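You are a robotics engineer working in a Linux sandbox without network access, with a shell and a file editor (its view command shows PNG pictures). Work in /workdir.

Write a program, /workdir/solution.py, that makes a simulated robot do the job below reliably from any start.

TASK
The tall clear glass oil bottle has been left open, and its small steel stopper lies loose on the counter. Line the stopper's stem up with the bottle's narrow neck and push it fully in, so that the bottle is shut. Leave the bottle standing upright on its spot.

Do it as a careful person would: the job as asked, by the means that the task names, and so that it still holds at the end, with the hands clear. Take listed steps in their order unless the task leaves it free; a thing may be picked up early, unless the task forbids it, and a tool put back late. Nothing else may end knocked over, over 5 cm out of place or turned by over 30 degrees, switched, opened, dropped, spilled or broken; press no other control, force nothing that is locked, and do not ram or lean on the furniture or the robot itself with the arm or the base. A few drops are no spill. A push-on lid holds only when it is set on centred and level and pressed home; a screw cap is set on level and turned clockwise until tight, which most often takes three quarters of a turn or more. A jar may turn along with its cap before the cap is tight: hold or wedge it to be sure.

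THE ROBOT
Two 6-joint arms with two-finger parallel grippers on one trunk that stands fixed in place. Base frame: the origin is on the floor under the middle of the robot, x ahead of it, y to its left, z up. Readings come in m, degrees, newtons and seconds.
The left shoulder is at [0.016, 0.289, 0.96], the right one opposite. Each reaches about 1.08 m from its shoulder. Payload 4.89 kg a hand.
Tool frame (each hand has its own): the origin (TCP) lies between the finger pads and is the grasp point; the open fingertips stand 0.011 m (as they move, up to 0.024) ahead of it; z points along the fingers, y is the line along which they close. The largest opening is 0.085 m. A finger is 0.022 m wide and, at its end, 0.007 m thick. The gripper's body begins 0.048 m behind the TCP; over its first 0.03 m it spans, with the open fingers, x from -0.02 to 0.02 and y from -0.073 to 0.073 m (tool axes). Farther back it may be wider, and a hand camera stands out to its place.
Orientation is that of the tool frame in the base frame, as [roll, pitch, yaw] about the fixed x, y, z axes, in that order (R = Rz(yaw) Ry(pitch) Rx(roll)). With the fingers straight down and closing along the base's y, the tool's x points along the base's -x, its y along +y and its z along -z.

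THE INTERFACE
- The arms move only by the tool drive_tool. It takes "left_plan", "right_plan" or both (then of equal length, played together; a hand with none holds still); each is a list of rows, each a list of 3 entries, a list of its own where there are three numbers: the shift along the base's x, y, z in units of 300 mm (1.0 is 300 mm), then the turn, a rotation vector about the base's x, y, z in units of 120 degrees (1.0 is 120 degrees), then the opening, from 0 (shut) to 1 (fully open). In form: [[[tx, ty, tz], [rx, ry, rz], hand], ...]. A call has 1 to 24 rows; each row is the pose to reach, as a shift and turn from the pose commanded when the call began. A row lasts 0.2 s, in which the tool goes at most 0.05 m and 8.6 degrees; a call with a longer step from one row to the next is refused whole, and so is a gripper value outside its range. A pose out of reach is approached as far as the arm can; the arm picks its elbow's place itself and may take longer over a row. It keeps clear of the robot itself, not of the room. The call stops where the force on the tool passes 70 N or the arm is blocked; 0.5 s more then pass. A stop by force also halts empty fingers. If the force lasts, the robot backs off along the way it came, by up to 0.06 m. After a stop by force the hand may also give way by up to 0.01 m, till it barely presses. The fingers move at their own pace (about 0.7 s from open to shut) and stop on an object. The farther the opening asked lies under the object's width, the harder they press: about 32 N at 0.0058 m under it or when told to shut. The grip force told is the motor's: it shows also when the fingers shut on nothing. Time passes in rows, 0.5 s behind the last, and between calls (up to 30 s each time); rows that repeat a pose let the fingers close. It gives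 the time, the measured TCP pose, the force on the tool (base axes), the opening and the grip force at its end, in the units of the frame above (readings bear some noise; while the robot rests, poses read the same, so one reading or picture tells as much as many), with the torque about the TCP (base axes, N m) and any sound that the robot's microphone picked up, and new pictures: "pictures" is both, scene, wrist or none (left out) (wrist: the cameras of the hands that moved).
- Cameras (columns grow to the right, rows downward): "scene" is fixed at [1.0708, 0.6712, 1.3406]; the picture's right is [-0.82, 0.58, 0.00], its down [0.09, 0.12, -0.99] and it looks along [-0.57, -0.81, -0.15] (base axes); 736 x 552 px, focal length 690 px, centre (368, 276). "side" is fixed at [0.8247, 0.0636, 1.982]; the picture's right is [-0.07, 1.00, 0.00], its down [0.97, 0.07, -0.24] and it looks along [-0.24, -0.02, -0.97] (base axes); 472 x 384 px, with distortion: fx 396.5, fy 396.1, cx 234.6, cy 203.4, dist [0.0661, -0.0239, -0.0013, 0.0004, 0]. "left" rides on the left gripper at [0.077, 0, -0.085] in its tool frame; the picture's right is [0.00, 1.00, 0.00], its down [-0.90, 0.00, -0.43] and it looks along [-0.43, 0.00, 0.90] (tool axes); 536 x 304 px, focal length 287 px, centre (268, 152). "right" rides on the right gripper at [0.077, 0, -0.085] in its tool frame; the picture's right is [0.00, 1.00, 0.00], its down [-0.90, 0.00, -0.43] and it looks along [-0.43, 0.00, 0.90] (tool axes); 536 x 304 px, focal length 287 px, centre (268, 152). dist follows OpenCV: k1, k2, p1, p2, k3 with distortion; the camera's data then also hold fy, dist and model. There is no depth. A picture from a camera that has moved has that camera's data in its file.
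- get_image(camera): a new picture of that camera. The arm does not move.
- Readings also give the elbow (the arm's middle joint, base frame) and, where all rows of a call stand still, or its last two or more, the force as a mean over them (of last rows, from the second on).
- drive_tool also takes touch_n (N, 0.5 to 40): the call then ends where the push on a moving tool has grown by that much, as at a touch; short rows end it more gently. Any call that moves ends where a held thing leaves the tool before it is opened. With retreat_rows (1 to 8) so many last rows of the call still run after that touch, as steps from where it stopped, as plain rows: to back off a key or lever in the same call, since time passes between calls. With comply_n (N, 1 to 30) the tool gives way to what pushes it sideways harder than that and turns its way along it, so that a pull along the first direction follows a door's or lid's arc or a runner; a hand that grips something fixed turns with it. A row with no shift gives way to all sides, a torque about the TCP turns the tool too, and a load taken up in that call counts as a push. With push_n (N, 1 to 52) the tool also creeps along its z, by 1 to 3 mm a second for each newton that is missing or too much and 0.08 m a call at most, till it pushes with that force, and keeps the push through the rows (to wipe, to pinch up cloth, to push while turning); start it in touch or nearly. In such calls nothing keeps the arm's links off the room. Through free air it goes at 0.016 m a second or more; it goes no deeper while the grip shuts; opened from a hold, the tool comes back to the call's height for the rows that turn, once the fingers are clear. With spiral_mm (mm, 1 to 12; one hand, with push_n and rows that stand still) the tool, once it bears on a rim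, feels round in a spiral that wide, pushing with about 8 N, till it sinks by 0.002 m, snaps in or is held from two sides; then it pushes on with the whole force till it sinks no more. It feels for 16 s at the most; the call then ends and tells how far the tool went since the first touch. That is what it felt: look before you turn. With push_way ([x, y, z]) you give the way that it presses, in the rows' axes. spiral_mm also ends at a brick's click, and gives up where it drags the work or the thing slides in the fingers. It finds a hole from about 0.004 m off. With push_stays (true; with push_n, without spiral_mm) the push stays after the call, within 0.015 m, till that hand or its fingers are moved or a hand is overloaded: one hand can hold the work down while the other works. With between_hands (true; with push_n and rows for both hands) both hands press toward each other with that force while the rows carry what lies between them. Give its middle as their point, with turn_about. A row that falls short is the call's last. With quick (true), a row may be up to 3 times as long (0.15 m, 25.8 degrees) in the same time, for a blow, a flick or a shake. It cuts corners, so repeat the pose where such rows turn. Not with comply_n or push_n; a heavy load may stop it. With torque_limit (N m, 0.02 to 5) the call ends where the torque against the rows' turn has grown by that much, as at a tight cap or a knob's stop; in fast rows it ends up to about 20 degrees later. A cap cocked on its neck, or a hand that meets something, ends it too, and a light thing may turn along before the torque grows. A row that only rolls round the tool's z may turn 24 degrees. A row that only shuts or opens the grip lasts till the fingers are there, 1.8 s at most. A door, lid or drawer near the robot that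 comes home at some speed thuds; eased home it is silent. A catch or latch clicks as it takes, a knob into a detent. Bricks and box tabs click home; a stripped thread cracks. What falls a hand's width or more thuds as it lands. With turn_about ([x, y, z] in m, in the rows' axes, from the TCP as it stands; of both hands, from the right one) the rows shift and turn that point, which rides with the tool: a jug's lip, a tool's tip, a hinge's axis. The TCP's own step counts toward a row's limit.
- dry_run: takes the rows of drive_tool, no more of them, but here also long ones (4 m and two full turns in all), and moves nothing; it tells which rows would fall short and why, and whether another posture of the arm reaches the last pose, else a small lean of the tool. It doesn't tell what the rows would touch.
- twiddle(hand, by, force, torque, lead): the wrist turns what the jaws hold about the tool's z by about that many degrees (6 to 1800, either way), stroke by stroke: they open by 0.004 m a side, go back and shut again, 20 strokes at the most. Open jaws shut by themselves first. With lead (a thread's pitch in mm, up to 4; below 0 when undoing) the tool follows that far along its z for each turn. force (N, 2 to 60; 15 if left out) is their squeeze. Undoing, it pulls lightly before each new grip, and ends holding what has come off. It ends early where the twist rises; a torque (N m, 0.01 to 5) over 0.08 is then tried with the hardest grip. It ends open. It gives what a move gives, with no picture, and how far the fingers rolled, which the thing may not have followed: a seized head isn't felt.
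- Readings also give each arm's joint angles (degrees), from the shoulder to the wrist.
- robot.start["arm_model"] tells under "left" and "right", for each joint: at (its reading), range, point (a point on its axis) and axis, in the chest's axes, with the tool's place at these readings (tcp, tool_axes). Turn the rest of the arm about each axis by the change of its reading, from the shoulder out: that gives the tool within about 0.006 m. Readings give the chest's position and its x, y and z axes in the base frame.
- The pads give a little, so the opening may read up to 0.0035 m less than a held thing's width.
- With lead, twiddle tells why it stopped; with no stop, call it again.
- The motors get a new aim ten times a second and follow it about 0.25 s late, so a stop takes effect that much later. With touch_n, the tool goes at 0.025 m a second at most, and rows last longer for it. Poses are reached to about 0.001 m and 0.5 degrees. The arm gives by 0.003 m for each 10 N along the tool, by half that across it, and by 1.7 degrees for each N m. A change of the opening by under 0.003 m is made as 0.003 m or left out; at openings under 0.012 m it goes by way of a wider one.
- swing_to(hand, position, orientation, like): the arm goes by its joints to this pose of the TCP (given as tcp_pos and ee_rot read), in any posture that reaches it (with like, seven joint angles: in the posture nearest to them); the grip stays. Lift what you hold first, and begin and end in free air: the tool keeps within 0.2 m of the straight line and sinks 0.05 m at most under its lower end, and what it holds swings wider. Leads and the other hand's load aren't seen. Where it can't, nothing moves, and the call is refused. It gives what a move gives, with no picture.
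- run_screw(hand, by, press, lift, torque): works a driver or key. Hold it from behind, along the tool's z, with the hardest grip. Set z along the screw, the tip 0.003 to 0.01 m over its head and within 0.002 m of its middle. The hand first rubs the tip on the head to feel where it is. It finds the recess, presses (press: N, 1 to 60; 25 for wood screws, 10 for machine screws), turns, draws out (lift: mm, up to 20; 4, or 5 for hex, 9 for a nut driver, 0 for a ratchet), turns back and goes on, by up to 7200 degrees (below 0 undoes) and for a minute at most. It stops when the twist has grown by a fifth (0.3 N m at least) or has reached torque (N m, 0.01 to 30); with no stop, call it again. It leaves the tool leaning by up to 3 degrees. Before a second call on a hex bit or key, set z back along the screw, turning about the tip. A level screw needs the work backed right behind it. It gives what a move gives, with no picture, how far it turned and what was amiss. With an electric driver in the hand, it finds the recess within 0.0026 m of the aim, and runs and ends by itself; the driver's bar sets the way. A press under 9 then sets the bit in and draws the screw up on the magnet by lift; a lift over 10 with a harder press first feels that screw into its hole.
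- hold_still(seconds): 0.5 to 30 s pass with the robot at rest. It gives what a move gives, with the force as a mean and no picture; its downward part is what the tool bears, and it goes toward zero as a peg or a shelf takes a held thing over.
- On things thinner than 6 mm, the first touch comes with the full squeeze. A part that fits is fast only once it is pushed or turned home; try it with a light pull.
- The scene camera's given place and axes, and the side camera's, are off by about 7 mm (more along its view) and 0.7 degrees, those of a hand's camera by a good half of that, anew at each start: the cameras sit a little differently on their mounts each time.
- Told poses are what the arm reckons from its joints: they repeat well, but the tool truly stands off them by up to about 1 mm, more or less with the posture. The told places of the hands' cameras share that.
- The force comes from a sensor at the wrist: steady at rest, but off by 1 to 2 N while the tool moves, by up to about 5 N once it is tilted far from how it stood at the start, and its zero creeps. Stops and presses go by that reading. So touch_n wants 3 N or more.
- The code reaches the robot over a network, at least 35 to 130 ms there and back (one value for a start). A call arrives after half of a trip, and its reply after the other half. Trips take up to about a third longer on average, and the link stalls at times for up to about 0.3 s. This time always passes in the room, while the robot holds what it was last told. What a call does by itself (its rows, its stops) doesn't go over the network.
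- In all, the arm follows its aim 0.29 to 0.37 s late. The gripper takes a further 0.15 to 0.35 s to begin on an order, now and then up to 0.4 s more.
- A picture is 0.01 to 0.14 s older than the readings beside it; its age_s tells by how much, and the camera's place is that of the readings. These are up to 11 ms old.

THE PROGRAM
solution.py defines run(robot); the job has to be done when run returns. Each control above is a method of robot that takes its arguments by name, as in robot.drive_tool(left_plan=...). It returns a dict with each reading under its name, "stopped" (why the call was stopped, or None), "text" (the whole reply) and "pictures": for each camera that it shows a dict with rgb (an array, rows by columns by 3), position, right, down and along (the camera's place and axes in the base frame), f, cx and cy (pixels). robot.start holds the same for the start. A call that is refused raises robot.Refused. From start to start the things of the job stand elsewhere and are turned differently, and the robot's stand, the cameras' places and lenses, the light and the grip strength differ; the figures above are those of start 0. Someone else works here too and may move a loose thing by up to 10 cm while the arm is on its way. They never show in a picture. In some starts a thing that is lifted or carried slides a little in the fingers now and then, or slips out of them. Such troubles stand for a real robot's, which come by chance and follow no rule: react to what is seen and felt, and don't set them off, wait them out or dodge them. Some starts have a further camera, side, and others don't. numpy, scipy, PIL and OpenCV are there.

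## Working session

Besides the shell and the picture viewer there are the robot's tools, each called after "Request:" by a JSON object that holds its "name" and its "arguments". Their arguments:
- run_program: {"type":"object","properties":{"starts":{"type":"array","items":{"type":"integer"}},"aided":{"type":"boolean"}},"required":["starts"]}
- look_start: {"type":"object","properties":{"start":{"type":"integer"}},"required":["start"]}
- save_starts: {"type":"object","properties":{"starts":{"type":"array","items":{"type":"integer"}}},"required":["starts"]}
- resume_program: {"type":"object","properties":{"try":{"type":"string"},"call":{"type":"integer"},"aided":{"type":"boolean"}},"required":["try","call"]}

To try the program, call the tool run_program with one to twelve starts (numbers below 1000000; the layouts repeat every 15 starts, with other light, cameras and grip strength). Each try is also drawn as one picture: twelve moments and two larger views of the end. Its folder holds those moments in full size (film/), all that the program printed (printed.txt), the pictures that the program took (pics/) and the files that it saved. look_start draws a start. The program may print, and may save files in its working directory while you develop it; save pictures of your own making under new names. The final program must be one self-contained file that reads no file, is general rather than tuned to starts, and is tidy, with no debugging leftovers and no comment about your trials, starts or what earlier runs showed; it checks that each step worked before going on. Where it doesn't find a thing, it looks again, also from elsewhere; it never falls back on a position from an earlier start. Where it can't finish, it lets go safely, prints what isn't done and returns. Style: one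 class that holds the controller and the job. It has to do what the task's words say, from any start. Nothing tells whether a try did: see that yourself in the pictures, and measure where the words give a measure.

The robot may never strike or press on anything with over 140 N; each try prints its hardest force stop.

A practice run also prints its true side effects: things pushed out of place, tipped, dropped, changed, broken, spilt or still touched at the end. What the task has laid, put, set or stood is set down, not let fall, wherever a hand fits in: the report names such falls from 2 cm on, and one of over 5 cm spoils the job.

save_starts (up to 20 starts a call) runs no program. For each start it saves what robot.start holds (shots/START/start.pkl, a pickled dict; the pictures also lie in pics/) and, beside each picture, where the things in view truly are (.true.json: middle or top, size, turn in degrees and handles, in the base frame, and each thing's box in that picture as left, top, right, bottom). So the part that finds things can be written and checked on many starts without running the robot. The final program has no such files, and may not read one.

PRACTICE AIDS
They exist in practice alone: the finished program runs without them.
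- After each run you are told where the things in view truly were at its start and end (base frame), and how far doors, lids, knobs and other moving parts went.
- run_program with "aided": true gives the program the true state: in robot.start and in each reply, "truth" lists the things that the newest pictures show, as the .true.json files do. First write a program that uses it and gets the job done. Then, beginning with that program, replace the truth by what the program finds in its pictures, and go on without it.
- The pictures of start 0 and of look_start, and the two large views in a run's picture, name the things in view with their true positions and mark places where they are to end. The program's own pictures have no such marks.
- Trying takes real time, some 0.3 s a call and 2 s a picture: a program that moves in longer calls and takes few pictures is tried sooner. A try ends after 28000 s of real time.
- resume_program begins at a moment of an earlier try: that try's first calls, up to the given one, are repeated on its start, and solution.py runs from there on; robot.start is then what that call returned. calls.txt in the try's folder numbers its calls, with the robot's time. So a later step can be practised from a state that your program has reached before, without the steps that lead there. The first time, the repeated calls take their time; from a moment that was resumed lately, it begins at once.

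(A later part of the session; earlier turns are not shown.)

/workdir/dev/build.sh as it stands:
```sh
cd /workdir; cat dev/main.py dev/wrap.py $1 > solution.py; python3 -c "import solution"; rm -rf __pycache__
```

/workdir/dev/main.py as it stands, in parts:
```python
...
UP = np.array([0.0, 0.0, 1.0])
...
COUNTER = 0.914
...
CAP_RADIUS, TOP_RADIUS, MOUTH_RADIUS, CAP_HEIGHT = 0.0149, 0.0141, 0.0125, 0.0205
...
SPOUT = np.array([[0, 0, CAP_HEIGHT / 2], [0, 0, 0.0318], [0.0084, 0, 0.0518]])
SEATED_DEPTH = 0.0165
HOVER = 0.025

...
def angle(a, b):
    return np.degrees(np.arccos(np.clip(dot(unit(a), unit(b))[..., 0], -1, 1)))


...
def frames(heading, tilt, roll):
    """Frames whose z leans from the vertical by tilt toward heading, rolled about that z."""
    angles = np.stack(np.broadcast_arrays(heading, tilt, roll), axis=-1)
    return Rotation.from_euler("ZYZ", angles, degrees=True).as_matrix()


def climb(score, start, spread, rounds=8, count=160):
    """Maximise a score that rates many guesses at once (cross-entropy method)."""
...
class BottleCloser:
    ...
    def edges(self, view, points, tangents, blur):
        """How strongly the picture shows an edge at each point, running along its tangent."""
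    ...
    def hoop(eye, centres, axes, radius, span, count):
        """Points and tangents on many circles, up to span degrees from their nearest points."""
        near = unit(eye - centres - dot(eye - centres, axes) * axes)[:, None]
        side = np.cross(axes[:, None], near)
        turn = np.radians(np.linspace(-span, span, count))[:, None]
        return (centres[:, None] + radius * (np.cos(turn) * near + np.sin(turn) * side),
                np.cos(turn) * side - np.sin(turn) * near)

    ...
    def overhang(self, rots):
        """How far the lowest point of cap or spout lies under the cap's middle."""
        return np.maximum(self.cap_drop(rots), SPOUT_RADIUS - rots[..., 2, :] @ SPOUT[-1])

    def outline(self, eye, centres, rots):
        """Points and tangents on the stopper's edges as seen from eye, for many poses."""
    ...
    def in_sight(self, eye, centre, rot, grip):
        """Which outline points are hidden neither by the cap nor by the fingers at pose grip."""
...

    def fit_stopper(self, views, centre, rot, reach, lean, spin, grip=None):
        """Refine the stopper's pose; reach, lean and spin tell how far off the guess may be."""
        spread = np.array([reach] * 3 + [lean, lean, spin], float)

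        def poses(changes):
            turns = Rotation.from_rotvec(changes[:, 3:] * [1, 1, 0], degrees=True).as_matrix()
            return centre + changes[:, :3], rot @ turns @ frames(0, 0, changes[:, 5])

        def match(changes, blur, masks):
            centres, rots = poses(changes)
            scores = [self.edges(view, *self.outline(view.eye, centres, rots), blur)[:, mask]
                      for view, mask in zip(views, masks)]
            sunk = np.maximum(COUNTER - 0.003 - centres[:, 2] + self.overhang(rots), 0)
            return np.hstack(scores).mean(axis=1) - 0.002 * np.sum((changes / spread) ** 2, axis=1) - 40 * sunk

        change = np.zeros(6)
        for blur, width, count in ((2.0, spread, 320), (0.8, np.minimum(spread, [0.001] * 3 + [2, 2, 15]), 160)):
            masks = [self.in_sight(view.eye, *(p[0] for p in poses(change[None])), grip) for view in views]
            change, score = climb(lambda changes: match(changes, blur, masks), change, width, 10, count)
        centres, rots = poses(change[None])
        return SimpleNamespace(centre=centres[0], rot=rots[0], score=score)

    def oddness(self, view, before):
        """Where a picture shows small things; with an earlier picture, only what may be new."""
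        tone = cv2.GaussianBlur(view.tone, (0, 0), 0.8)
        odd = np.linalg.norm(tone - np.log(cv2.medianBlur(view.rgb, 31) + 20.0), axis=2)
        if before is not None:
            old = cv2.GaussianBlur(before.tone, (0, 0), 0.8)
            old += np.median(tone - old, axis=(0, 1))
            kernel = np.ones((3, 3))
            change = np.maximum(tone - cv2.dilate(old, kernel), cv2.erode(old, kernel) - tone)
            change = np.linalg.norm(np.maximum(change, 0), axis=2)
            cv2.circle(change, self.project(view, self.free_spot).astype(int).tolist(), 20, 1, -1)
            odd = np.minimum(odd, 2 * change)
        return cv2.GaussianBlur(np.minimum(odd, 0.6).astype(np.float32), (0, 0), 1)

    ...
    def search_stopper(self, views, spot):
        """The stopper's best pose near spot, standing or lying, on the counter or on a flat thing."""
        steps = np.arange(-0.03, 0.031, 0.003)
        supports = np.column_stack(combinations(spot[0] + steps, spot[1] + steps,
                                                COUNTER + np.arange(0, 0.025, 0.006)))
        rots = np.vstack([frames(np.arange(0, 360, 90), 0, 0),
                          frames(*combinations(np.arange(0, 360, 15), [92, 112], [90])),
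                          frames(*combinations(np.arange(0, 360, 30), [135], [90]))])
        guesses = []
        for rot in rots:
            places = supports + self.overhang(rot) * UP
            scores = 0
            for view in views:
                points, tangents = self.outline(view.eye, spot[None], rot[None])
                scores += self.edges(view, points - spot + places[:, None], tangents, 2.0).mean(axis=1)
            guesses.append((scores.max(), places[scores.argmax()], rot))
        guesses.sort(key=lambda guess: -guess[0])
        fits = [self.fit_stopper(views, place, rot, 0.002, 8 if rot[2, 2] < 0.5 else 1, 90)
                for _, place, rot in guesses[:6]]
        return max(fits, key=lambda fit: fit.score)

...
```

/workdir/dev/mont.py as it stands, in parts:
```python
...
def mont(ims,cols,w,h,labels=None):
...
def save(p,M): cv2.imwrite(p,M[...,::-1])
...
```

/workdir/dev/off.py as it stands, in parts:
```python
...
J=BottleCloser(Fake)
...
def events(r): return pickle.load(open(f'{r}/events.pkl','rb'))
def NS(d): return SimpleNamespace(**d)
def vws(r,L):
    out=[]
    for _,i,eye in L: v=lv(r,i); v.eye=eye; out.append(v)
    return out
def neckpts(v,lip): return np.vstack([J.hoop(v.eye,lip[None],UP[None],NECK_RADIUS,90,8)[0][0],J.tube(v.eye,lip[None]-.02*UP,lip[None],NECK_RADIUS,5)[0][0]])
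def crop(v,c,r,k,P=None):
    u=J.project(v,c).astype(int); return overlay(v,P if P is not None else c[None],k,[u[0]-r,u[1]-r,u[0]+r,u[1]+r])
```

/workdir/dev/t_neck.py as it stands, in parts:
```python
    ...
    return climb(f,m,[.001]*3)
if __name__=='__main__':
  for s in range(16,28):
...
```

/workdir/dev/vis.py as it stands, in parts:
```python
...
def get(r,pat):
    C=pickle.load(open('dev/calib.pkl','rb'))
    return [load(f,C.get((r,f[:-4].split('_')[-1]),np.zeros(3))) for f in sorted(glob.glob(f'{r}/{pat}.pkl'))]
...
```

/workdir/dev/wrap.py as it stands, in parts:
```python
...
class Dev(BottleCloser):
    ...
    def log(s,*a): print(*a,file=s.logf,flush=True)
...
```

```bash
cd /workdir; f(){ grep -E "^(search_stopper|plan_grasp|locate_again|likeliest|carry|pick RA|set_down RA)" $1 | sed -e 's/rot=z/z/g; s/centre=//g; s/before=\[[^]]*\]//; s/  */ /g' | cut -c1-200; }; f runs/017_start8/log.txt | sed -n 5,24p; grep "^pic" runs/017_start8/log.txt | sed -e 's/.*, (\[/([/' | uniq | head -20; echo; f runs/017_start9/log.txt | sed -n 5,12p; grep -A70 "^carry () -> None" runs/017_start9/log.txt | grep -v ^fit_stopper | cut -c1-190 | head -48
```

```text
likeliest_spot ((v7 v8) (v2 v3) ()) -> [0.956 0.096 0.929] [0.1s]
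search_stopper ((v9 v10) [0.956 0.096 0.929]) -> {[0.9393 0.1274 0.9314] z[ 0.511 -0.761 -0.399] score=0.7657} [5.7s]
plan_grasp ({[0.9393 0.1274 0.9314] z[ 0.511 -0.761 -0.399] score=0.7657}) -> {hand=left tcp=[0.936 0.1321 0.9376] z[ 0.47 -0.671 -0.574] cost=65.88 skew=1.004} [1.9s]
locate_again (left {[0.9393 0.1274 0.9314] z[ 0.511 -0.761 -0.399] score=0.7657}) -> {[0.9402 0.1295 0.932 ] z[ 0.512 -0.699 -0.498] score=0.6606} [0.2s]
carry RAISED the stopper can't be stood on the neck from this grasp
likeliest_spot ((v13 v14) (v2 v3) ()) -> [ 0.844 -0.068 0.929] [0.1s]
search_stopper ((v15 v16) [ 0.844 -0.068 0.929]) -> {[ 0.8513 -0.0717 0.9311] z[ 0.899 -0.15 -0.411] score=0.8981} [6.9s]
plan_grasp ({[ 0.8513 -0.0717 0.9311] z[ 0.899 -0.15 -0.411] score=0.8981}) -> {hand=left tcp=[ 0.8461 -0.0708 0.9387] z[ 0.754 -0.133 -0.643] cost=67.26 skew=0.4602} [3.7s]
locate_again (left {[ 0.8513 -0.0717 0.9311] z[ 0.899 -0.15 -0.411] score=0.8981}) -> {[ 0.8506 -0.0733 0.9318] z[ 0.904 -0.135 -0.405] score=0.7325} [0.2s]
carry RAISED the stopper can't be stood on the neck from this grasp
likeliest_spot ((v19 v20) (v2 v3) ()) -> [ 0.852 -0.06 0.929] [0.1s]
search_stopper ((v21 v22) [ 0.852 -0.06 0.929]) -> {[ 0.8543 -0.0668 0.9299] z[ 0.834 -0.344 -0.431] score=1.043} [7.1s]
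plan_grasp ({[ 0.8543 -0.0668 0.9299] z[ 0.834 -0.344 -0.431] score=1.043}) -> {hand=left tcp=[ 0.8499 -0.0657 0.9403] z[ 0.621 -0.166 -0.766] cost=69.75 skew=6.678} [3.8s]
locate_again (left {[ 0.8543 -0.0668 0.9299] z[ 0.834 -0.344 -0.431] score=1.043}) -> {[ 0.8512 -0.0651 0.932 ] z[ 0.83 -0.292 -0.476] score=1.673} [0.2s]
carry RAISED the stopper can't be stood on the neck from this grasp
likeliest_spot ((v25 v26) (v2 v3) ()) -> [ 0.844 -0.072 0.929] [0.1s]
search_stopper ((v27 v28) [ 0.844 -0.072 0.929]) -> {[ 0.8525 -0.0739 0.9309] z[ 0.877 -0.205 -0.434] score=0.9249} [6.7s]
plan_grasp ({[ 0.8525 -0.0739 0.9309] z[ 0.877 -0.205 -0.434] score=0.9249}) -> {hand=left tcp=[ 0.8481 -0.0728 0.9403] z[ 0.621 -0.166 -0.766] cost=67.07 skew=1.651} [3.4s]
locate_again (left {[ 0.8525 -0.0739 0.9309] z[ 0.877 -0.205 -0.434] score=0.9249}) -> {[ 0.8491 -0.0723 0.9319] z[ 0.886 -0.125 -0.446] score=1.587} [0.1s]
carry RAISED the stopper can't be stood on the neck from this grasp
pic 0 left [0.5716 0.2738 1.3463] [ 0.6021 -0.4709 -0.6448] [([0.868, 0.06, 1.048], 160.0, 0)]
([0.85, -0.07, 0.946], -90.0, 0)]
pick ({centre=[ 0.8504 -0.0706  0.9224] rot=z[ 0.019 -0.009  1.   ] score=0.7651}) -> None [1.8s]
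pic 7 left [0.5741 0.2703 1.342 ] [ 0.6022 -0.4716 -0.6442] [([0.868, 0.06, 1.048], 160.0, 0)]
pic 8 right [ 0.5753 -0.2668  1.3449] [ 0.6017  0.474  -0.6429] [([0.868, 0.06, 1.048], 160.0, 0)]
([0.95, 0.112, 0.922], -153.0, 115)]
pick ({centre=[0.9393 0.1274 0.9314] rot=z[ 0.511 -0.761 -0.399] score=0.7657}) -> None [2.1s]
([0.952, 0.113, 0.954], -156.0, 116)]
([0.87, -0.074, 0.922], -111.0, 115)]
pick ({centre=[ 0.8513 -0.0717  0.9311] rot=z[ 0.899 -0.15  -0.411] score=0.8981}) -> None [3.9s]
([0.87, -0.076, 0.953], -109.0, 115)]
([0.871, -0.072, 0.922], -109.0, 116)]
pick ({centre=[ 0.8543 -0.0668  0.9299] rot=z[ 0.834 -0.344 -0.431] score=1.043}) -> None [4.0s]
([0.87, -0.07, 0.954], -105.0, 112)]
([0.871, -0.077, 0.922], -105.0, 116)]
pick ({centre=[ 0.8525 -0.0739  0.9309] rot=z[ 0.877 -0.205 -0.434] score=0.9249}) -> None [3.6s]
([0.871, -0.077, 0.953], -108.0, 115)]
([0.872, -0.075, 0.922], -108.0, 116)]
pick ({centre=[ 0.8553 -0.0723  0.9296] rot=z[ 0.861 -0.274 -0.428] score=1.042}) -> None [3.8s]
([0.87, -0.077, 0.954], -112.0, 116)]

likeliest_spot ((v7 v8) (v2 v3) ()) -> [0.924 0.144 0.946] [0.1s]
search_stopper ((v9 v10) [0.924 0.144 0.946]) -> {[0.9359 0.1417 0.9297] z[-0.306 -0.861 -0.407] score=0.9785} [7.1s]
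plan_grasp ({[0.9359 0.1417 0.9297] z[-0.306 -0.861 -0.407] score=0.9785}) -> {hand=left tcp=[0.9338 0.1418 0.9433] z[ 0.16 0.034 -0.986] cost=44.21 skew=2.87} [2.9s]
locate_again (left {[0.9359 0.1417 0.9297] z[-0.306 -0.861 -0.407] score=0.9785}) -> {[0.9344 0.1426 0.9318] z[-0.29 -0.868 -0.403] score=0.8866} [0.2s]
carry () -> None [0.7s]
set_down RAISED there is no place within reach to put the stopper
set_down RAISED there is no place within reach to put the stopper
set_down RAISED there is no place within reach to put the stopper
carry () -> None [0.7s]
 drive right 12  110.6 [0.9311, -0.0186, 1.2107] [-179.2, 76.1, -104.4] F [-0.9, 0.1, 0.0] w 0.0851  
pic 13 right [ 0.9075 -0.1127  1.155 ] [0.2537 0.9459 0.2022] [([0.952, 0.051, 1.048], -60.0, 0), ([0.951, 0.056, 1.24], -134.0, 0)]
 drive right 16  115.6 [0.9017, -0.0028, 1.1796] [79.0, 5.3, 139.8] F [-0.1, -1.8, -0.2] w 0.0851  
pic 14 right [ 0.794  -0.0149  1.1571] [0.8866 0.4113 0.2117] [([0.952, 0.051, 1.048], -60.0, 0), ([0.951, 0.056, 1.24], -134.0, 0)]
fit_neck ((v13 v14) [0.951 0.055 1.182]) -> ([0.9525 0.0513 1.1829] 2.296) [0.3s]
measure ((65 5)) -> None [2.4s]
line_up ((65 5)) -> None [2.4s]
 drive left 5 {'touch_n': 4} 119.4 [0.9432, 0.0526, 1.1935] [-0.2, 71.3, -44.9] F [1.1, 0.6, 3.2] w 0.0293 stopped in row 5 (left hand): the force on the tool changed by as much 
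 drive left 1  120.4 [0.9427, 0.0529, 1.1931] [0.8, 71.1, -44.0] F [1.9, 0.5, 9.3] w 0.0293  
 drive left 6 {'touch_n': 4} 121.6 [0.9436, 0.053, 1.1926] [1.0, 71.1, -43.7] F [0.9, -0.1, 2.8] w 0.0293 stopped in row 2 (left hand): the force on the tool changed by as much 
feel_for_neck () -> False [0.0s]
 drive left 2  122.8 [0.9434, 0.053, 1.2172] [-0.4, 71.5, -45.0] F [0.3, -0.8, 1.3] w 0.0293  
 drive right 1  123.9 [0.9083, -0.0105, 1.1803] [79.3, 5.0, 144.9] F [-0.5, -0.8, 0.2] w 0.0851  
pic 15 right [ 0.8019 -0.0323  1.1585] [0.8477 0.4894 0.2045] [([0.952, 0.051, 1.048], -60.0, 0), ([0.95, 0.046, 1.245], -134.0, 0)]
 drive right 15  128.0 [0.8966, -0.0458, 1.2039] [180.0, 76.8, -119.9] F [-0.7, -0.2, -0.6] w 0.0851  
pic 16 right [ 0.85   -0.1297  1.1477] [0.4862 0.8477 0.2118] [([0.952, 0.051, 1.048], -60.0, 0), ([0.95, 0.046, 1.244], -134.0, 0)]
fit_neck ((v15 v16) [0.9525 0.0513 1.1829]) -> ([0.9526 0.0518 1.1814] 2.47) [0.3s]
measure ((0 50)) -> None [1.8s]
line_up ((0 50)) -> None [1.8s]
 drive left 6 {'touch_n': 4} 131.8 [0.9465, 0.0557, 1.1922] [-0.3, 71.4, -44.9] F [0.7, -0.6, 2.2] w 0.0293  
 drive left 1  132.9 [0.9473, 0.0549, 1.1884] [-0.3, 71.4, -45.0] F [1.0, -1.0, 2.1] w 0.0293  
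 drive left 6 {'touch_n': 4} 134.4 [0.9472, 0.0551, 1.1866] [-0.3, 71.4, -44.9] F [1.3, 0.0, 2.9] w 0.0293 stopped in row 4 (left hand): the force on the tool changed by as much 
 drive left 1  135.4 [0.947, 0.0561, 1.1887] [-0.3, 71.4, -45.0] F [1.1, -0.6, 1.6] w 0.0293  
 drive left 6 {'touch_n': 4} 137.0 [0.947, 0.0563, 1.1868] [-0.3, 71.4, -44.9] F [1.5, -0.2, 3.3] w 0.0293 stopped in row 5 (left hand): the force on the tool changed by as much 
 drive left 1  138.1 [0.946, 0.0548, 1.1887] [-0.3, 71.4, -44.9] F [0.8, -0.2, 1.8] w 0.0293  
 drive left 6 {'touch_n': 4} 139.6 [0.9454, 0.0551, 1.1867] [-0.2, 71.4, -44.9] F [0.8, -0.3, 2.8] w 0.0293 stopped in row 5 (left hand): the force on the tool changed by as much 
 drive left 1  140.7 [0.9468, 0.0541, 1.1887] [-0.4, 71.4, -45.0] F [0.8, -0.9, 1.3] w 0.0293  
 drive left 6 {'touch_n': 4} 142.3 [0.9474, 0.0543, 1.1868] [-0.3, 71.4, -44.9] F [0.7, -0.6, 2.6] w 0.0293 stopped in row 5 (left hand): the force on the tool changed by as much 
 drive left 1  143.3 [0.9481, 0.0558, 1.1888] [-0.4, 71.4, -45.0] F [0.7, -0.8, 2.0] w 0.0293  
 drive left 6 {'touch_n': 4} 144.8 [0.9476, 0.0556, 1.1866] [-0.3, 71.4, -44.9] F [1.6, -0.5, 3.3] w 0.0293 stopped in row 4 (left hand): the force on the tool changed by as much 
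 drive left 1  145.9 [0.9464, 0.0556, 1.1887] [-0.3, 71.4, -44.9] F [0.8, -0.9, 1.8] w 0.0293  
 drive left 6 {'touch_n': 4} 147.5 [0.9462, 0.0553, 1.1867] [-0.3, 71.4, -44.9] F [0.7, 0.0, 2.5] w 0.0293 stopped in row 5 (left hand): the force on the tool changed by as much 
 drive left 1  148.6 [0.9463, 0.0544, 1.1886] [-0.3, 71.4, -45.0] F [0.0, -0.1, 2.0] w 0.0293  
 drive left 6 {'touch_n': 4} 150.2 [0.9464, 0.0546, 1.1865] [-0.2, 71.4, -44.9] F [0.5, 0.1, 2.8] w 0.0293 stopped in row 5 (left hand): the force on the tool changed by as much 
 drive left 1  151.2 [0.946, 0.0565, 1.1885] [-0.3, 71.4, -45.0] F [0.8, -0.1, 1.4] w 0.0293  
 drive left 6 {'touch_n': 4} 152.9 [0.9459, 0.0567, 1.1865] [-0.3, 71.4, -44.9] F [1.0, -0.5, 3.0] w 0.0293 stopped in row 5 (left hand): the force on the tool changed by as much 
feel_for_neck () -> False [0.1s]
 drive left 2  154.1 [0.9466, 0.0566, 1.2115] [-0.3, 71.4, -45.0] F [0.2, -0.5, 1.5] w 0.0293  
 drive right 8  156.9 [0.9354, -0.0237, 1.2007] [99.2, 45.5, 174.2] F [-1.3, 0.4, 1.3] w 0.0851  
pic 17 right [ 0.8653 -0.0971  1.1553] [0.4904 0.8464 0.2078] [([0.952, 0.051, 1.048], -60.0, 0), ([0.953, 0.05, 1.238], -134.0, 0)]
 drive right 10  160.7 [0.8591, -0.0055, 1.1723] [78.8, 4.9, 129.8] F [-0.5, -1.8, -0.2] w 0.0851  
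pic 18 right [0.7509 0.0017 1.1499] [0.945  0.2502 0.2108] [([0.952, 0.051, 1.048], -60.0, 0), ([0.954, 0.05, 1.238], -134.0, 0)]
fit_neck ((v17 v18) [0.9526 0.0518 1.1814]) -> ([0.952  0.052  1.1829] 2.708) [0.3s]
measure ((60 15)) -> None [2.4s]
line_up ((60 15)) -> None [2.4s]
 drive left 4 {'touch_n': 4} 164.0 [0.9427, 0.055, 1.1926] [-0.3, 71.4, -44.9] F [0.6, -1.5, 2.6] w 0.0293  
 drive left 1  165.1 [0.9416, 0.0545, 1.1922] [0.5, 71.2, -44.1] F [2.0, -0.5, 7.3] w 0.0293  
```

```bash
cd /workdir; cat > dev/t_meas.py <<'E'
from off import *
ims=[];L=[]
for r in sys.argv[1:]:
    ev=events(r); last=[]
    for name,a,res in ev:
        if name=='fit_stopper': last.append((a,res))
        if name=='fit_neck': lip=res[0]
        if name=='measure':
            a,res=max(last[-4:],key=lambda x:x[1]['score']); st=NS(res)
            for v in vws(r,a[0]):
                P=J.outline(v.eye,st.centre[None],st.rot[None])[0][0][J.in_sight(v.eye,st.centre,st.rot,a[6])]
                ims.append(crop(v,st.centre,55,3,np.vstack([P,neckpts(v,lip)]))); L.append(f'{r[-2:]}/{v.id} {st.score:.2f}')
            print(r,v.id,[round(x[1]['score'],2) for x in last[-4:]],(st.centre+st.rot[:,2]*.0213)*1e3,v.truth['oil bottle stopper']['centre'],angle(st.rot[:,2],UP).round(),v.truth['oil bottle stopper']['tilt'])
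save('dev/z.png',mont(ims,6,330,330,L))
E
python3 dev/t_meas.py runs/017_start{9,2,6,10}
```

```text
runs/017_start9 14 [np.float64(1.47), np.float64(1.46), np.float64(1.41), np.float64(1.5)] [ 951.65   59.96 1240.97] [0.951, 0.056, 1.24] 4.0 0
runs/017_start9 16 [np.float64(1.23), np.float64(1.22), np.float64(1.1), np.float64(1.22)] [ 948.31   48.54 1244.49] [0.95, 0.046, 1.244] 2.0 0
runs/017_start9 18 [np.float64(1.24), np.float64(1.19), np.float64(1.38), np.float64(1.35)] [ 953.8    53.79 1239.51] [0.954, 0.05, 1.238] 4.0 0
runs/017_start2 20 [np.float64(1.23), np.float64(1.18), np.float64(1.21), np.float64(1.18)] [ 876.41  160.62 1241.9 ] [0.877, 0.16, 1.24] 2.0 2
runs/017_start6 20 [np.float64(1.12), np.float64(0.98), np.float64(1.19), np.float64(1.13)] [ 924.77   77.63 1239.39] [0.927, 0.08, 1.24] 6.0 3
runs/017_start10 14 [np.float64(1.26), np.float64(1.25), np.float64(1.2), np.float64(1.25)] [ 938.3     1.33 1238.6 ] [0.937, 0.002, 1.241] 6.0 6
runs/017_start10 16 [np.float64(1.28), np.float64(1.32), np.float64(1.31), np.float64(1.31)] [ 934.46    4.09 1237.42] [0.933, 0.003, 1.239] 1.0 0
```

View /workdir/dev/z.png

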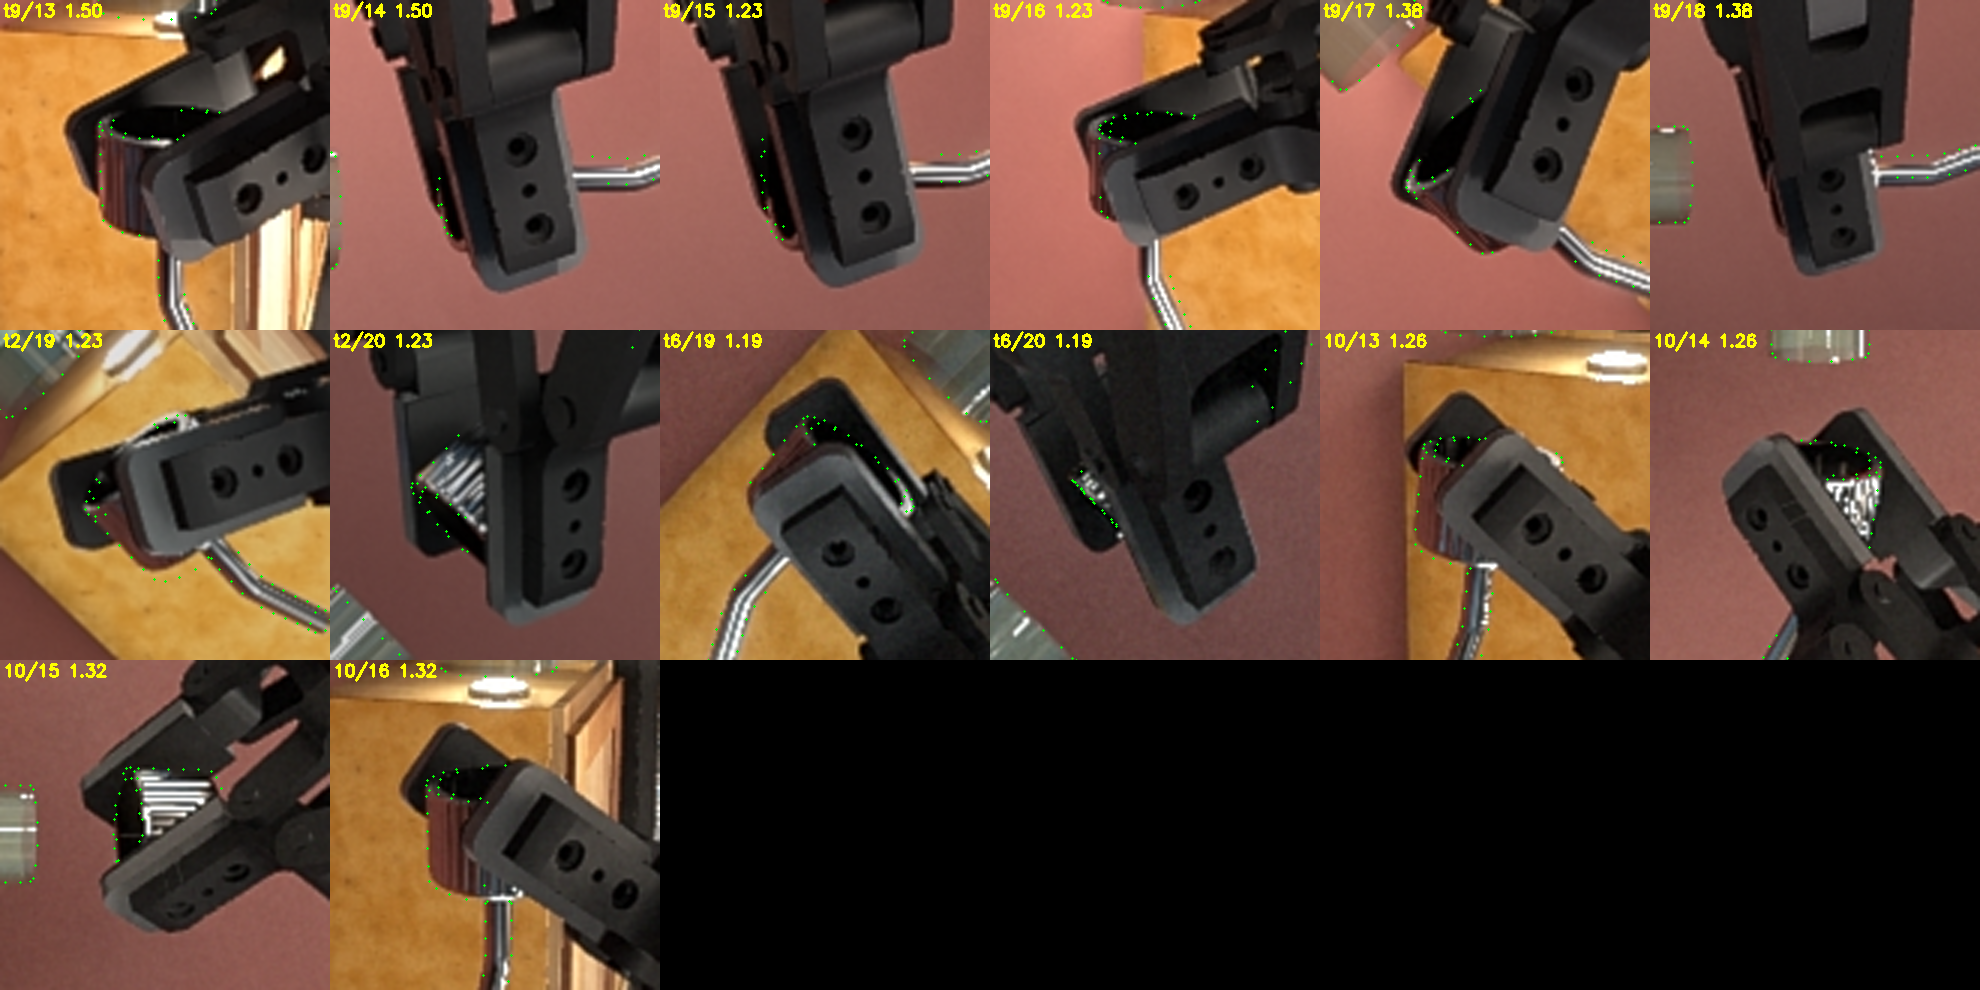

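```bash
cd /workdir; cat > dev/t_search.py <<'E'
from off import *
ims=[];L=[]
for r in sys.argv[1:]:
    for name,a,res in events(r)[3:]:
        if name=='search_stopper':
            st=NS(res); V=vws(r,a[0]); t=V[0].truth.get('oil bottle stopper') or V[1].truth.get('oil bottle stopper')
            print(r[-2:],V[0].id,a[1],st.centre*1e3,angle(st.rot[:,2],UP).round(),round(st.score,2),t and (t['centre'],t['tilt']))
            if len(ims)<40:
              for v in V:
                P=J.outline(v.eye,st.centre[None],st.rot[None])[0][0][J.in_sight(v.eye,st.centre,st.rot,None)]
                ims.append(crop(v,st.centre,75,2,P)); L.append(f'{r[-1:]}/{v.id} {st.score:.2f}')
save('dev/z.png',mont(ims,8,240,240,L))
E
python3 dev/t_search.py runs/017_start{3,4,1}
```

```text
t3 9 [ 1.06 -0.13  0.93] [1091.82 -120.87  929.68] 81.0 0.93 ([1.088, -0.099, 0.936], 77)
t3 14 [ 1.08 -0.13  0.93] [1082.97 -102.84  971.31] 125.0 1.0 ([1.099, -0.095, 0.934], 80)
t3 19 [ 1.07 -0.09  0.95] [1102.92 -116.75  929.54] 84.0 1.02 ([1.099, -0.095, 0.934], 80)
t3 23 [ 1.08 -0.09  0.95] [1102.94 -116.56  929.55] 83.0 0.99 ([1.099, -0.095, 0.934], 80)
t3 27 [ 1.07 -0.09  0.95] [1066.12 -116.29  961.04] 120.0 1.05 ([1.099, -0.095, 0.934], 80)
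t3 32 [ 1.08 -0.11  0.95] [1103.   -116.91  929.63] 84.0 1.1 ([1.099, -0.095, 0.934], 80)
t3 36 [ 1.08 -0.1   0.95] [1104.92 -130.85  933.94] 122.0 1.09 ([1.099, -0.095, 0.934], 80)
t3 40 [ 1.07 -0.09  0.95] [1102.87 -116.81  929.78] 84.0 0.99 ([1.099, -0.095, 0.934], 80)
t3 44 [ 1.07 -0.09  0.95] [1094.64 -116.68  957.31] 120.0 1.08 ([1.099, -0.095, 0.934], 80)
t4 9 [ 1.07 -0.12  0.93] [1097.33 -130.1   931.63] 115.0 1.02 ([1.078, -0.121, 0.922], 115)
t4 14 [ 1.07 -0.12  0.93] [1097.17 -130.13  932.1 ] 117.0 1.12 ([1.078, -0.121, 0.922], 115)
t4 19 [ 1.07 -0.13  0.93] [1056.   -133.37  948.88] 98.0 0.79 ([1.078, -0.121, 0.922], 115)
t4 24 [ 1.07 -0.13  0.93] [1095.27 -131.07  939.67] 129.0 0.9 ([1.078, -0.121, 0.922], 115)
t4 32 [ 1.06 -0.34  0.93] [1066.7  -325.55  928.83] 75.0 1.05 ([1.089, -0.106, 0.926], 104)
t4 37 [ 1.06 -0.34  0.93] [1068.01 -325.68  927.9 ] 76.0 1.03 ([1.089, -0.106, 0.926], 104)
t4 42 [ 1.08 -0.34  0.93] [1071.85 -329.2   940.03] 96.0 0.76 ([1.089, -0.106, 0.926], 104)
t4 47 [ 1.09 -0.34  0.93] [1113.8  -330.64  939.21] 97.0 0.77 ([1.089, -0.106, 0.926], 104)
t1 10 [ 1.03 -0.17  0.93] [1007.32 -203.55  958.45] 100.0 0.65 None
t1 15 [1.   0.18 0.95] [1023.29  191.94  954.78] 74.0 0.6 None
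t1 20 [1.04 0.38 0.93] [1010.58  376.18  936.36] 100.0 0.63 None
t1 25 [1.04 0.39 0.93] [1055.27  424.61  941.67] 118.0 0.68 None
t1 31 [ 1.02 -0.16  0.95] [1012.11 -189.99  961.61] 126.0 0.73 None
t1 36 [1.   0.38 0.95] [1014.19  375.52  931.99] 82.0 0.73 None
t1 42 [ 1.04 -0.08  0.93] [1033.33  -84.16  952.04] 95.0 0.68 None
t1 47 [0.69 0.13 0.93] [686.91 120.21 958.14] 137.0 0.75 None
t1 52 [1.04 0.39 0.93] [1055.09  424.86  942.89] 116.0 0.69 None
```

View /workdir/dev/z.png

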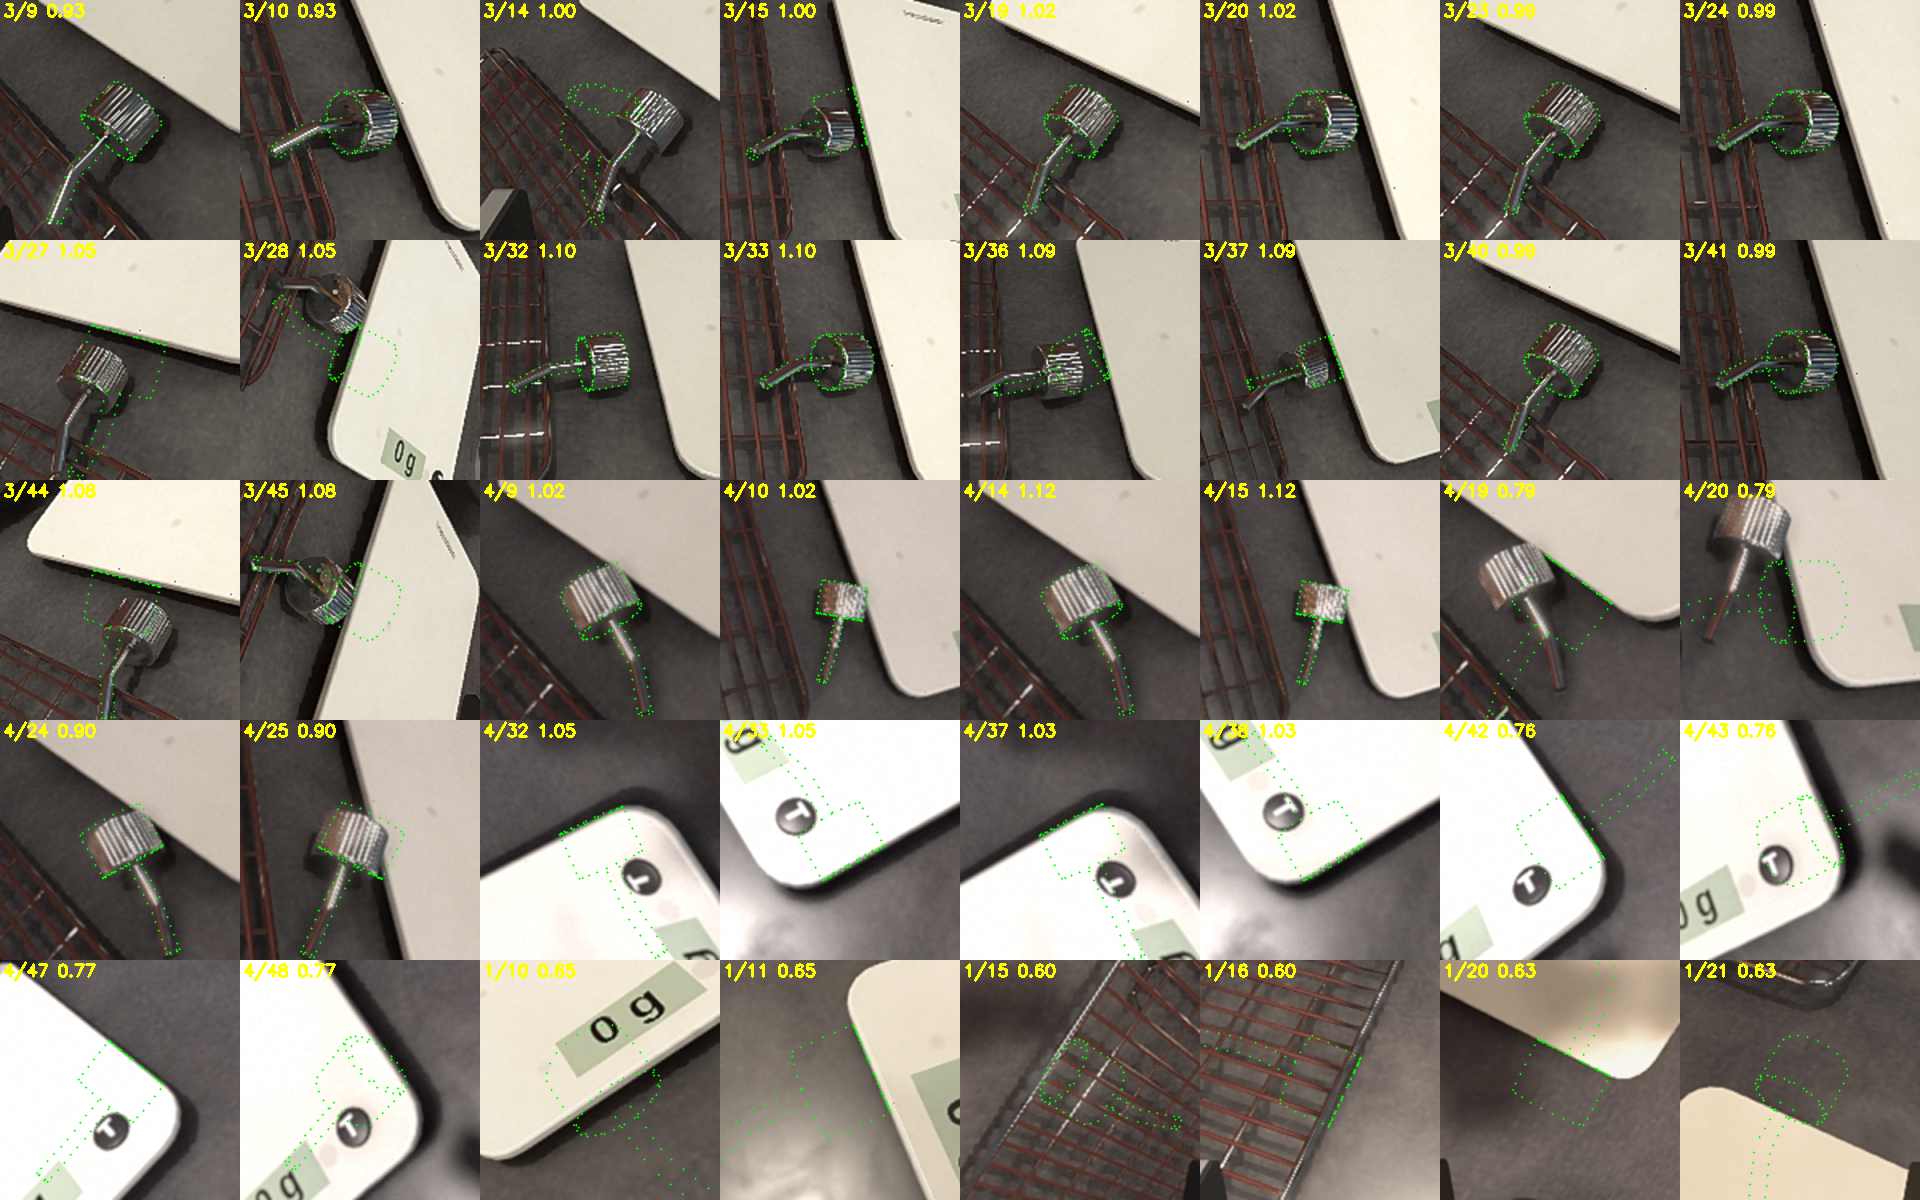

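```bash
cd /workdir; cat > dev/t_score.py <<'E'
from off import *
import main
def groups(v,st,k=1.3):
    c,R=st.centre[None],st.rot[None]
    P,T=J.outline(v.eye,c,R); e=np.minimum(J.edges(v,P,T,0.8)[0],k)/k; m=J.in_sight(v.eye,st.centre,st.rot,None)
    ax=R[:,:,2]; K=np.hstack([J.hoop(v.eye,c+d*ax,ax,CAP_RADIUS,55,9)[0] for d in(-.005,0,.005)])
    kn=np.minimum(J.edges(v,K,np.broadcast_to(ax[:,None],K.shape),0.5)[0],k).mean()/k
    G=[e[a:b][m[a:b]].mean() if m[a:b].any() else np.nan for a,b in((0,36),(36,46),(46,56),(56,82))]
    return np.array(G+[kn])
def dataset(pats):
    for r in sorted(sum([glob.glob(p) for p in pats],[])):
        for name,a,res in events(r):
            if name=='search_stopper':
                V=vws(r,a[0]); t=V[0].truth.get('oil bottle stopper') or V[1].truth.get('oil bottle stopper')
                yield r,V,a[1],NS(res),t
def err(st,t): 
    if t is None: return 999,999
    return np.linalg.norm(st.centre+st.rot[:,2]*.0213-t['centre'])*1e3, abs(angle(st.rot[:,2],UP)-t['tilt'])
if __name__=='__main__':
  rows=[]
  for r,V,spot,st,t in dataset(['runs/01[567]_*']):
    g=np.nanmean([groups(v,st) for v in V],0); e=err(st,t)
    rows.append((e[0]<14 and e[1]<12,np.exp(np.log(g+.05).mean()),r[5:],V[0].id,round(e[0]),round(e[1]),round(st.score,2),g))
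  for x in sorted(rows,key=lambda x:(x[0],x[1])):
    if not x[0] or x[1]<.5: print(x[0],round(x[1],2),*x[2:])
  print(sum(x[0] for x in rows))
E
python3 dev/t_score.py
```

```text
False 0.13 017_start1 31 999 999 0.73 [0.63 0.03 0.03 0.1  0.01]
False 0.15 017_start1 20 999 999 0.63 [0.65 0.07 0.05 0.03 0.05]
False 0.15 017_start1 10 999 999 0.65 [0.7  0.07 0.02 0.12 0.03]
False 0.16 017_start1 52 999 999 0.69 [0.75 0.09 0.05 0.05 0.03]
False 0.16 017_start1 25 999 999 0.68 [0.74 0.08 0.07 0.04 0.04]
False 0.16 017_start4 42 245 8 0.76 [0.71 0.26 0.01 0.05 0.04]
False 0.17 017_start4 47 206 7 0.77 [0.65 0.19 0.01 0.17 0.02]
False 0.18 017_start1 36 999 999 0.73 [0.7  0.06 0.09 0.13 0.05]
False 0.18 017_start4 32 200 29 1.05 [0.99 0.22 0.01 0.18 0.  ]
False 0.18 017_start4 37 200 28 1.03 [0.97 0.17 0.01 0.23 0.  ]
False 0.22 017_start1 47 999 999 0.75 [0.6  0.57 0.01 0.28 0.01]
False 0.25 017_start4 19 34 17 0.79 [0.69 0.14 0.14 0.18 0.1 ]
False 0.31 017_start3 44 14 40 1.08 [0.77 0.17 0.11 0.51 0.13]
False 0.31 017_start1 42 999 999 0.68 [0.7  0.46 0.28 0.15 0.07]
False 0.32 017_start3 27 37 40 1.05 [0.92 0.25 0.09 0.32 0.18]
False 0.36 017_start1 15 999 999 0.6 [0.6  0.11 0.58 0.35 0.19]
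False 0.41 017_start3 14 31 45 1.0 [0.55 0.39 0.33 0.45 0.17]
False 0.41 017_start3 36 22 42 1.09 [0.72 0.3  0.23 0.5  0.22]
False 0.49 016_start20 4 47 168 0.83 [0.52 0.72 0.66 0.23 0.28]
False 0.51 017_start4 24 6 14 0.9 [0.79 0.29 0.39 0.6  0.38]
True 0.34 015_start23 2 1 1 0.82 [0.7  0.36 0.21 0.6  0.04]
True 0.35 017_start8 4 3 1 0.77 [0.64 0.39 0.21 0.66 0.05]
True 0.36 017_start9 4 1 1 0.71 [0.61 0.42 0.29 0.47 0.06]
True 0.36 015_start24 2 2 1 0.74 [0.62 0.35 0.35 0.47 0.06]
True 0.36 017_start10 4 3 1 0.8 [0.66 0.38 0.37 0.52 0.04]
True 0.37 015_start17 2 3 2 0.74 [0.67 0.42 0.37 0.5  0.04]
True 0.38 016_start7 4 3 0 0.73 [0.59 0.39 0.39 0.47 0.07]
True 0.38 015_start25 2 3 0 0.84 [0.66 0.42 0.29 0.65 0.05]
True 0.39 016_start45 4 3 1 0.88 [0.78 0.38 0.27 0.64 0.06]
True 0.39 015_start19 2 2 0 0.8 [0.67 0.54 0.28 0.53 0.06]
True 0.4 016_start27 4 2 1 0.78 [0.65 0.5  0.31 0.56 0.06]
True 0.4 015_start27 2 2 1 0.77 [0.68 0.6  0.3  0.53 0.05]
True 0.4 015_start20 2 2 2 0.89 [0.71 0.36 0.34 0.69 0.07]
True 0.4 017_start1 4 2 2 0.82 [0.64 0.54 0.28 0.62 0.07]
True 0.41 015_start21 2 2 1 0.73 [0.57 0.46 0.45 0.54 0.07]
True 0.41 015_start18 2 3 1 0.75 [0.53 0.61 0.31 0.5  0.1 ]
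True 0.42 016_start5 4 2 1 0.9 [0.71 0.42 0.25 0.74 0.1 ]
True 0.42 015_start26 2 3 1 0.77 [0.63 0.56 0.35 0.54 0.09]
True 0.43 015_start22 2 6 1 0.81 [0.64 0.6  0.39 0.59 0.07]
True 0.43 017_start4 4 2 1 0.8 [0.63 0.62 0.41 0.58 0.06]
True 0.43 016_start20 10 4 2 0.84 [0.66 0.67 0.4  0.56 0.06]
True 0.44 015_start16 2 2 3 0.69 [0.51 0.46 0.55 0.53 0.11]
True 0.44 017_start2 4 4 1 0.92 [0.72 0.7  0.38 0.66 0.05]
True 0.45 017_start3 4 1 0 0.89 [0.66 0.6  0.32 0.67 0.1 ]
True 0.46 016_start0 4 2 2 1.0 [0.74 0.59 0.3  0.73 0.11]
True 0.47 017_start6 4 2 1 0.89 [0.6  0.68 0.36 0.66 0.11]
True 0.48 017_start8 15 1 1 0.9 [0.7  0.45 0.65 0.4  0.17]
True 0.5 017_start8 39 2 1 0.92 [0.71 0.48 0.65 0.37 0.2 ]
48
```

```bash
cd /workdir; python3 - <<'E'
s=open('dev/main.py').read()
def rep(a,b,cnt=1):
    global s
    assert s.count(a)>=1,a
    s=s.replace(a,b,cnt)
def between(a,b,new):
    global s
    i=s.index(a); j=s.index(b,i) if b else len(s)
    s=s[:i]+new+s[j:]
rep("SEATED_DEPTH = 0.0165\n","""OUTLINE_PARTS = np.repeat(np.eye(4), [36, 10, 10, 26], axis=1)  # near rim, far rim, sides, spout
SEATED_DEPTH = 0.0165
""")
between("    def fit_stopper(","    def oddness(",'''    def outline_match(self, views, outlines, masks, blur):
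        """How well (up to 1) the pictures show every part of the stopper's outline, for many poses."""
        sums, counts = 0.8, 2
        for view, outline, mask in zip(views, outlines, masks):
            sums = sums + np.tanh(self.edges(view, *outline, blur) / 1.4) @ (OUTLINE_PARTS * mask).T
            counts = counts + (OUTLINE_PARTS * mask).sum(axis=1)
        return np.exp(np.log(sums / counts) @ [0.35, 0.15, 0.15, 0.35])

    def fit_stopper(self, views, centre, rot, reach, lean, spin, grip=None):
        """Refine the stopper's pose; reach, lean and spin tell how far off the guess may be.

        Between the pads of a tool at pose grip it can neither shift nor lean sideways.
        """
        sideways = rot[:, 1] if grip is None else grip[1][:, 1]
        basis = np.array([np.cross(sideways, rot[:, 2]), sideways, rot[:, 2]])
        spread = np.array([reach, reach, reach, lean, lean, spin], float)
        if grip is not None:
            spread[[1, 3]] = 0.001, 0.5

        def poses(changes):
            turns = Rotation.from_rotvec(changes[:, 3:5] @ basis[:2], degrees=True).as_matrix()
            return centre + changes[:, :3] @ basis, turns @ rot @ frames(0, 0, changes[:, 5])

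        def match(changes, blur, masks):
            centres, rots = poses(changes)
            outlines = [self.outline(view.eye, centres, rots) for view in views]
            sunk = np.maximum(COUNTER - 0.003 - centres[:, 2] + self.overhang(rots), 0)
            doubt = 0.001 * np.sum((changes / spread) ** 2, axis=1) + 20 * sunk
            return self.outline_match(views, outlines, masks, blur) - doubt

        change, fine = np.zeros(6), np.minimum(spread, [0.001, 0.001, 0.001, 2, 2, 15])
        for blur, width, count in ((2.0, spread, 320), (0.8, fine, 160)):
            masks = [self.in_sight(view.eye, *(p[0] for p in poses(change[None])), grip) for view in views]
            change, score = climb(lambda changes: match(changes, blur, masks), change, width, 10, count)
        centres, rots = poses(change[None])
        return SimpleNamespace(centre=centres[0], rot=rots[0], score=score)

''')
between("            scores = 0\n            for view in views:\n                points, tangents = self.outline","        guesses.sort(",'''            outlines = [self.outline(view.eye, spot[None], rot[None]) for view in views]
            outlines = [(points - spot + places[:, None], tangents) for points, tangents in outlines]
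            masks = [self.in_sight(view.eye, spot, rot, None) for view in views]
            scores = self.outline_match(views, outlines, masks, 2.0)
            guesses.append((scores.max(), places[scores.argmax()], rot))
''')
open('dev/main.py','w').write(s)
E
cat > dev/z.py <<'E'
from t_score import *
rows=[]
D=list(dataset(['runs/01[67]_*']))
for r,V,spot,st0,t in D[int(sys.argv[1])::2]:
    if t is not None and t['tilt']==0 and V[0].id==4 and r[-1] not in '0123': continue
    st=J.search_stopper(V,spot); e=err(st,t)
    print(e[0]<14 and e[1]<12,round(st.score,2),r[5:],V[0].id,round(e[0]),round(e[1]),t and t['tilt'],flush=True)
E
python3 dev/z.py 0 > /tmp/a.txt & python3 dev/z.py 1 > /tmp/b.txt; wait; sort /tmp/a.txt /tmp/b.txt
```

```text
False 0.26 017_start1 31 999 999 None
False 0.27 017_start1 36 999 999 None
False 0.29 017_start1 10 999 999 None
False 0.29 017_start1 52 999 999 None
False 0.3 017_start1 25 999 999 None
False 0.31 017_start1 20 999 999 None
False 0.32 017_start1 15 999 999 None
False 0.33 017_start1 47 999 999 None
False 0.33 017_start4 42 228 1 104
False 0.33 017_start4 47 231 3 104
False 0.34 017_start4 32 225 10 104
False 0.34 017_start4 37 225 11 104
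False 0.37 017_start1 42 999 999 None
True 0.41 017_start3 44 6 4 80
True 0.42 017_start10 9 4 1 90
True 0.43 017_start10 4 3 1 0
True 0.43 017_start8 39 2 3 116
True 0.43 017_start8 9 1 1 115
True 0.45 016_start20 4 4 2 0
True 0.45 017_start1 4 1 1 0
True 0.45 017_start4 24 5 7 115
True 0.45 017_start8 27 2 1 116
True 0.46 017_start8 15 3 0 115
True 0.46 017_start8 45 2 2 116
True 0.47 016_start20 10 4 0 0
True 0.47 017_start6 9 2 0 116
True 0.47 017_start8 33 5 1 116
True 0.47 017_start8 51 1 0 116
True 0.48 017_start4 19 3 2 115
True 0.48 017_start8 57 3 1 116
True 0.49 017_start2 15 3 3 116
True 0.49 017_start3 4 1 1 0
True 0.5 017_start2 4 4 0 0
True 0.5 017_start3 27 3 6 80
True 0.5 017_start8 21 3 1 116
True 0.51 017_start3 23 2 4 80
True 0.51 017_start3 9 3 4 77
True 0.52 016_start0 4 2 1 0
True 0.52 017_start3 19 3 5 80
True 0.52 017_start3 36 3 5 80
True 0.52 017_start6 15 2 0 116
True 0.52 017_start9 9 2 2 116
True 0.53 017_start3 40 3 3 80
True 0.53 017_start4 9 3 0 115
True 0.54 017_start3 14 2 2 80
True 0.56 017_start2 9 2 0 116
True 0.56 017_start4 14 2 2 115
True 0.57 017_start3 32 2 3 80
```

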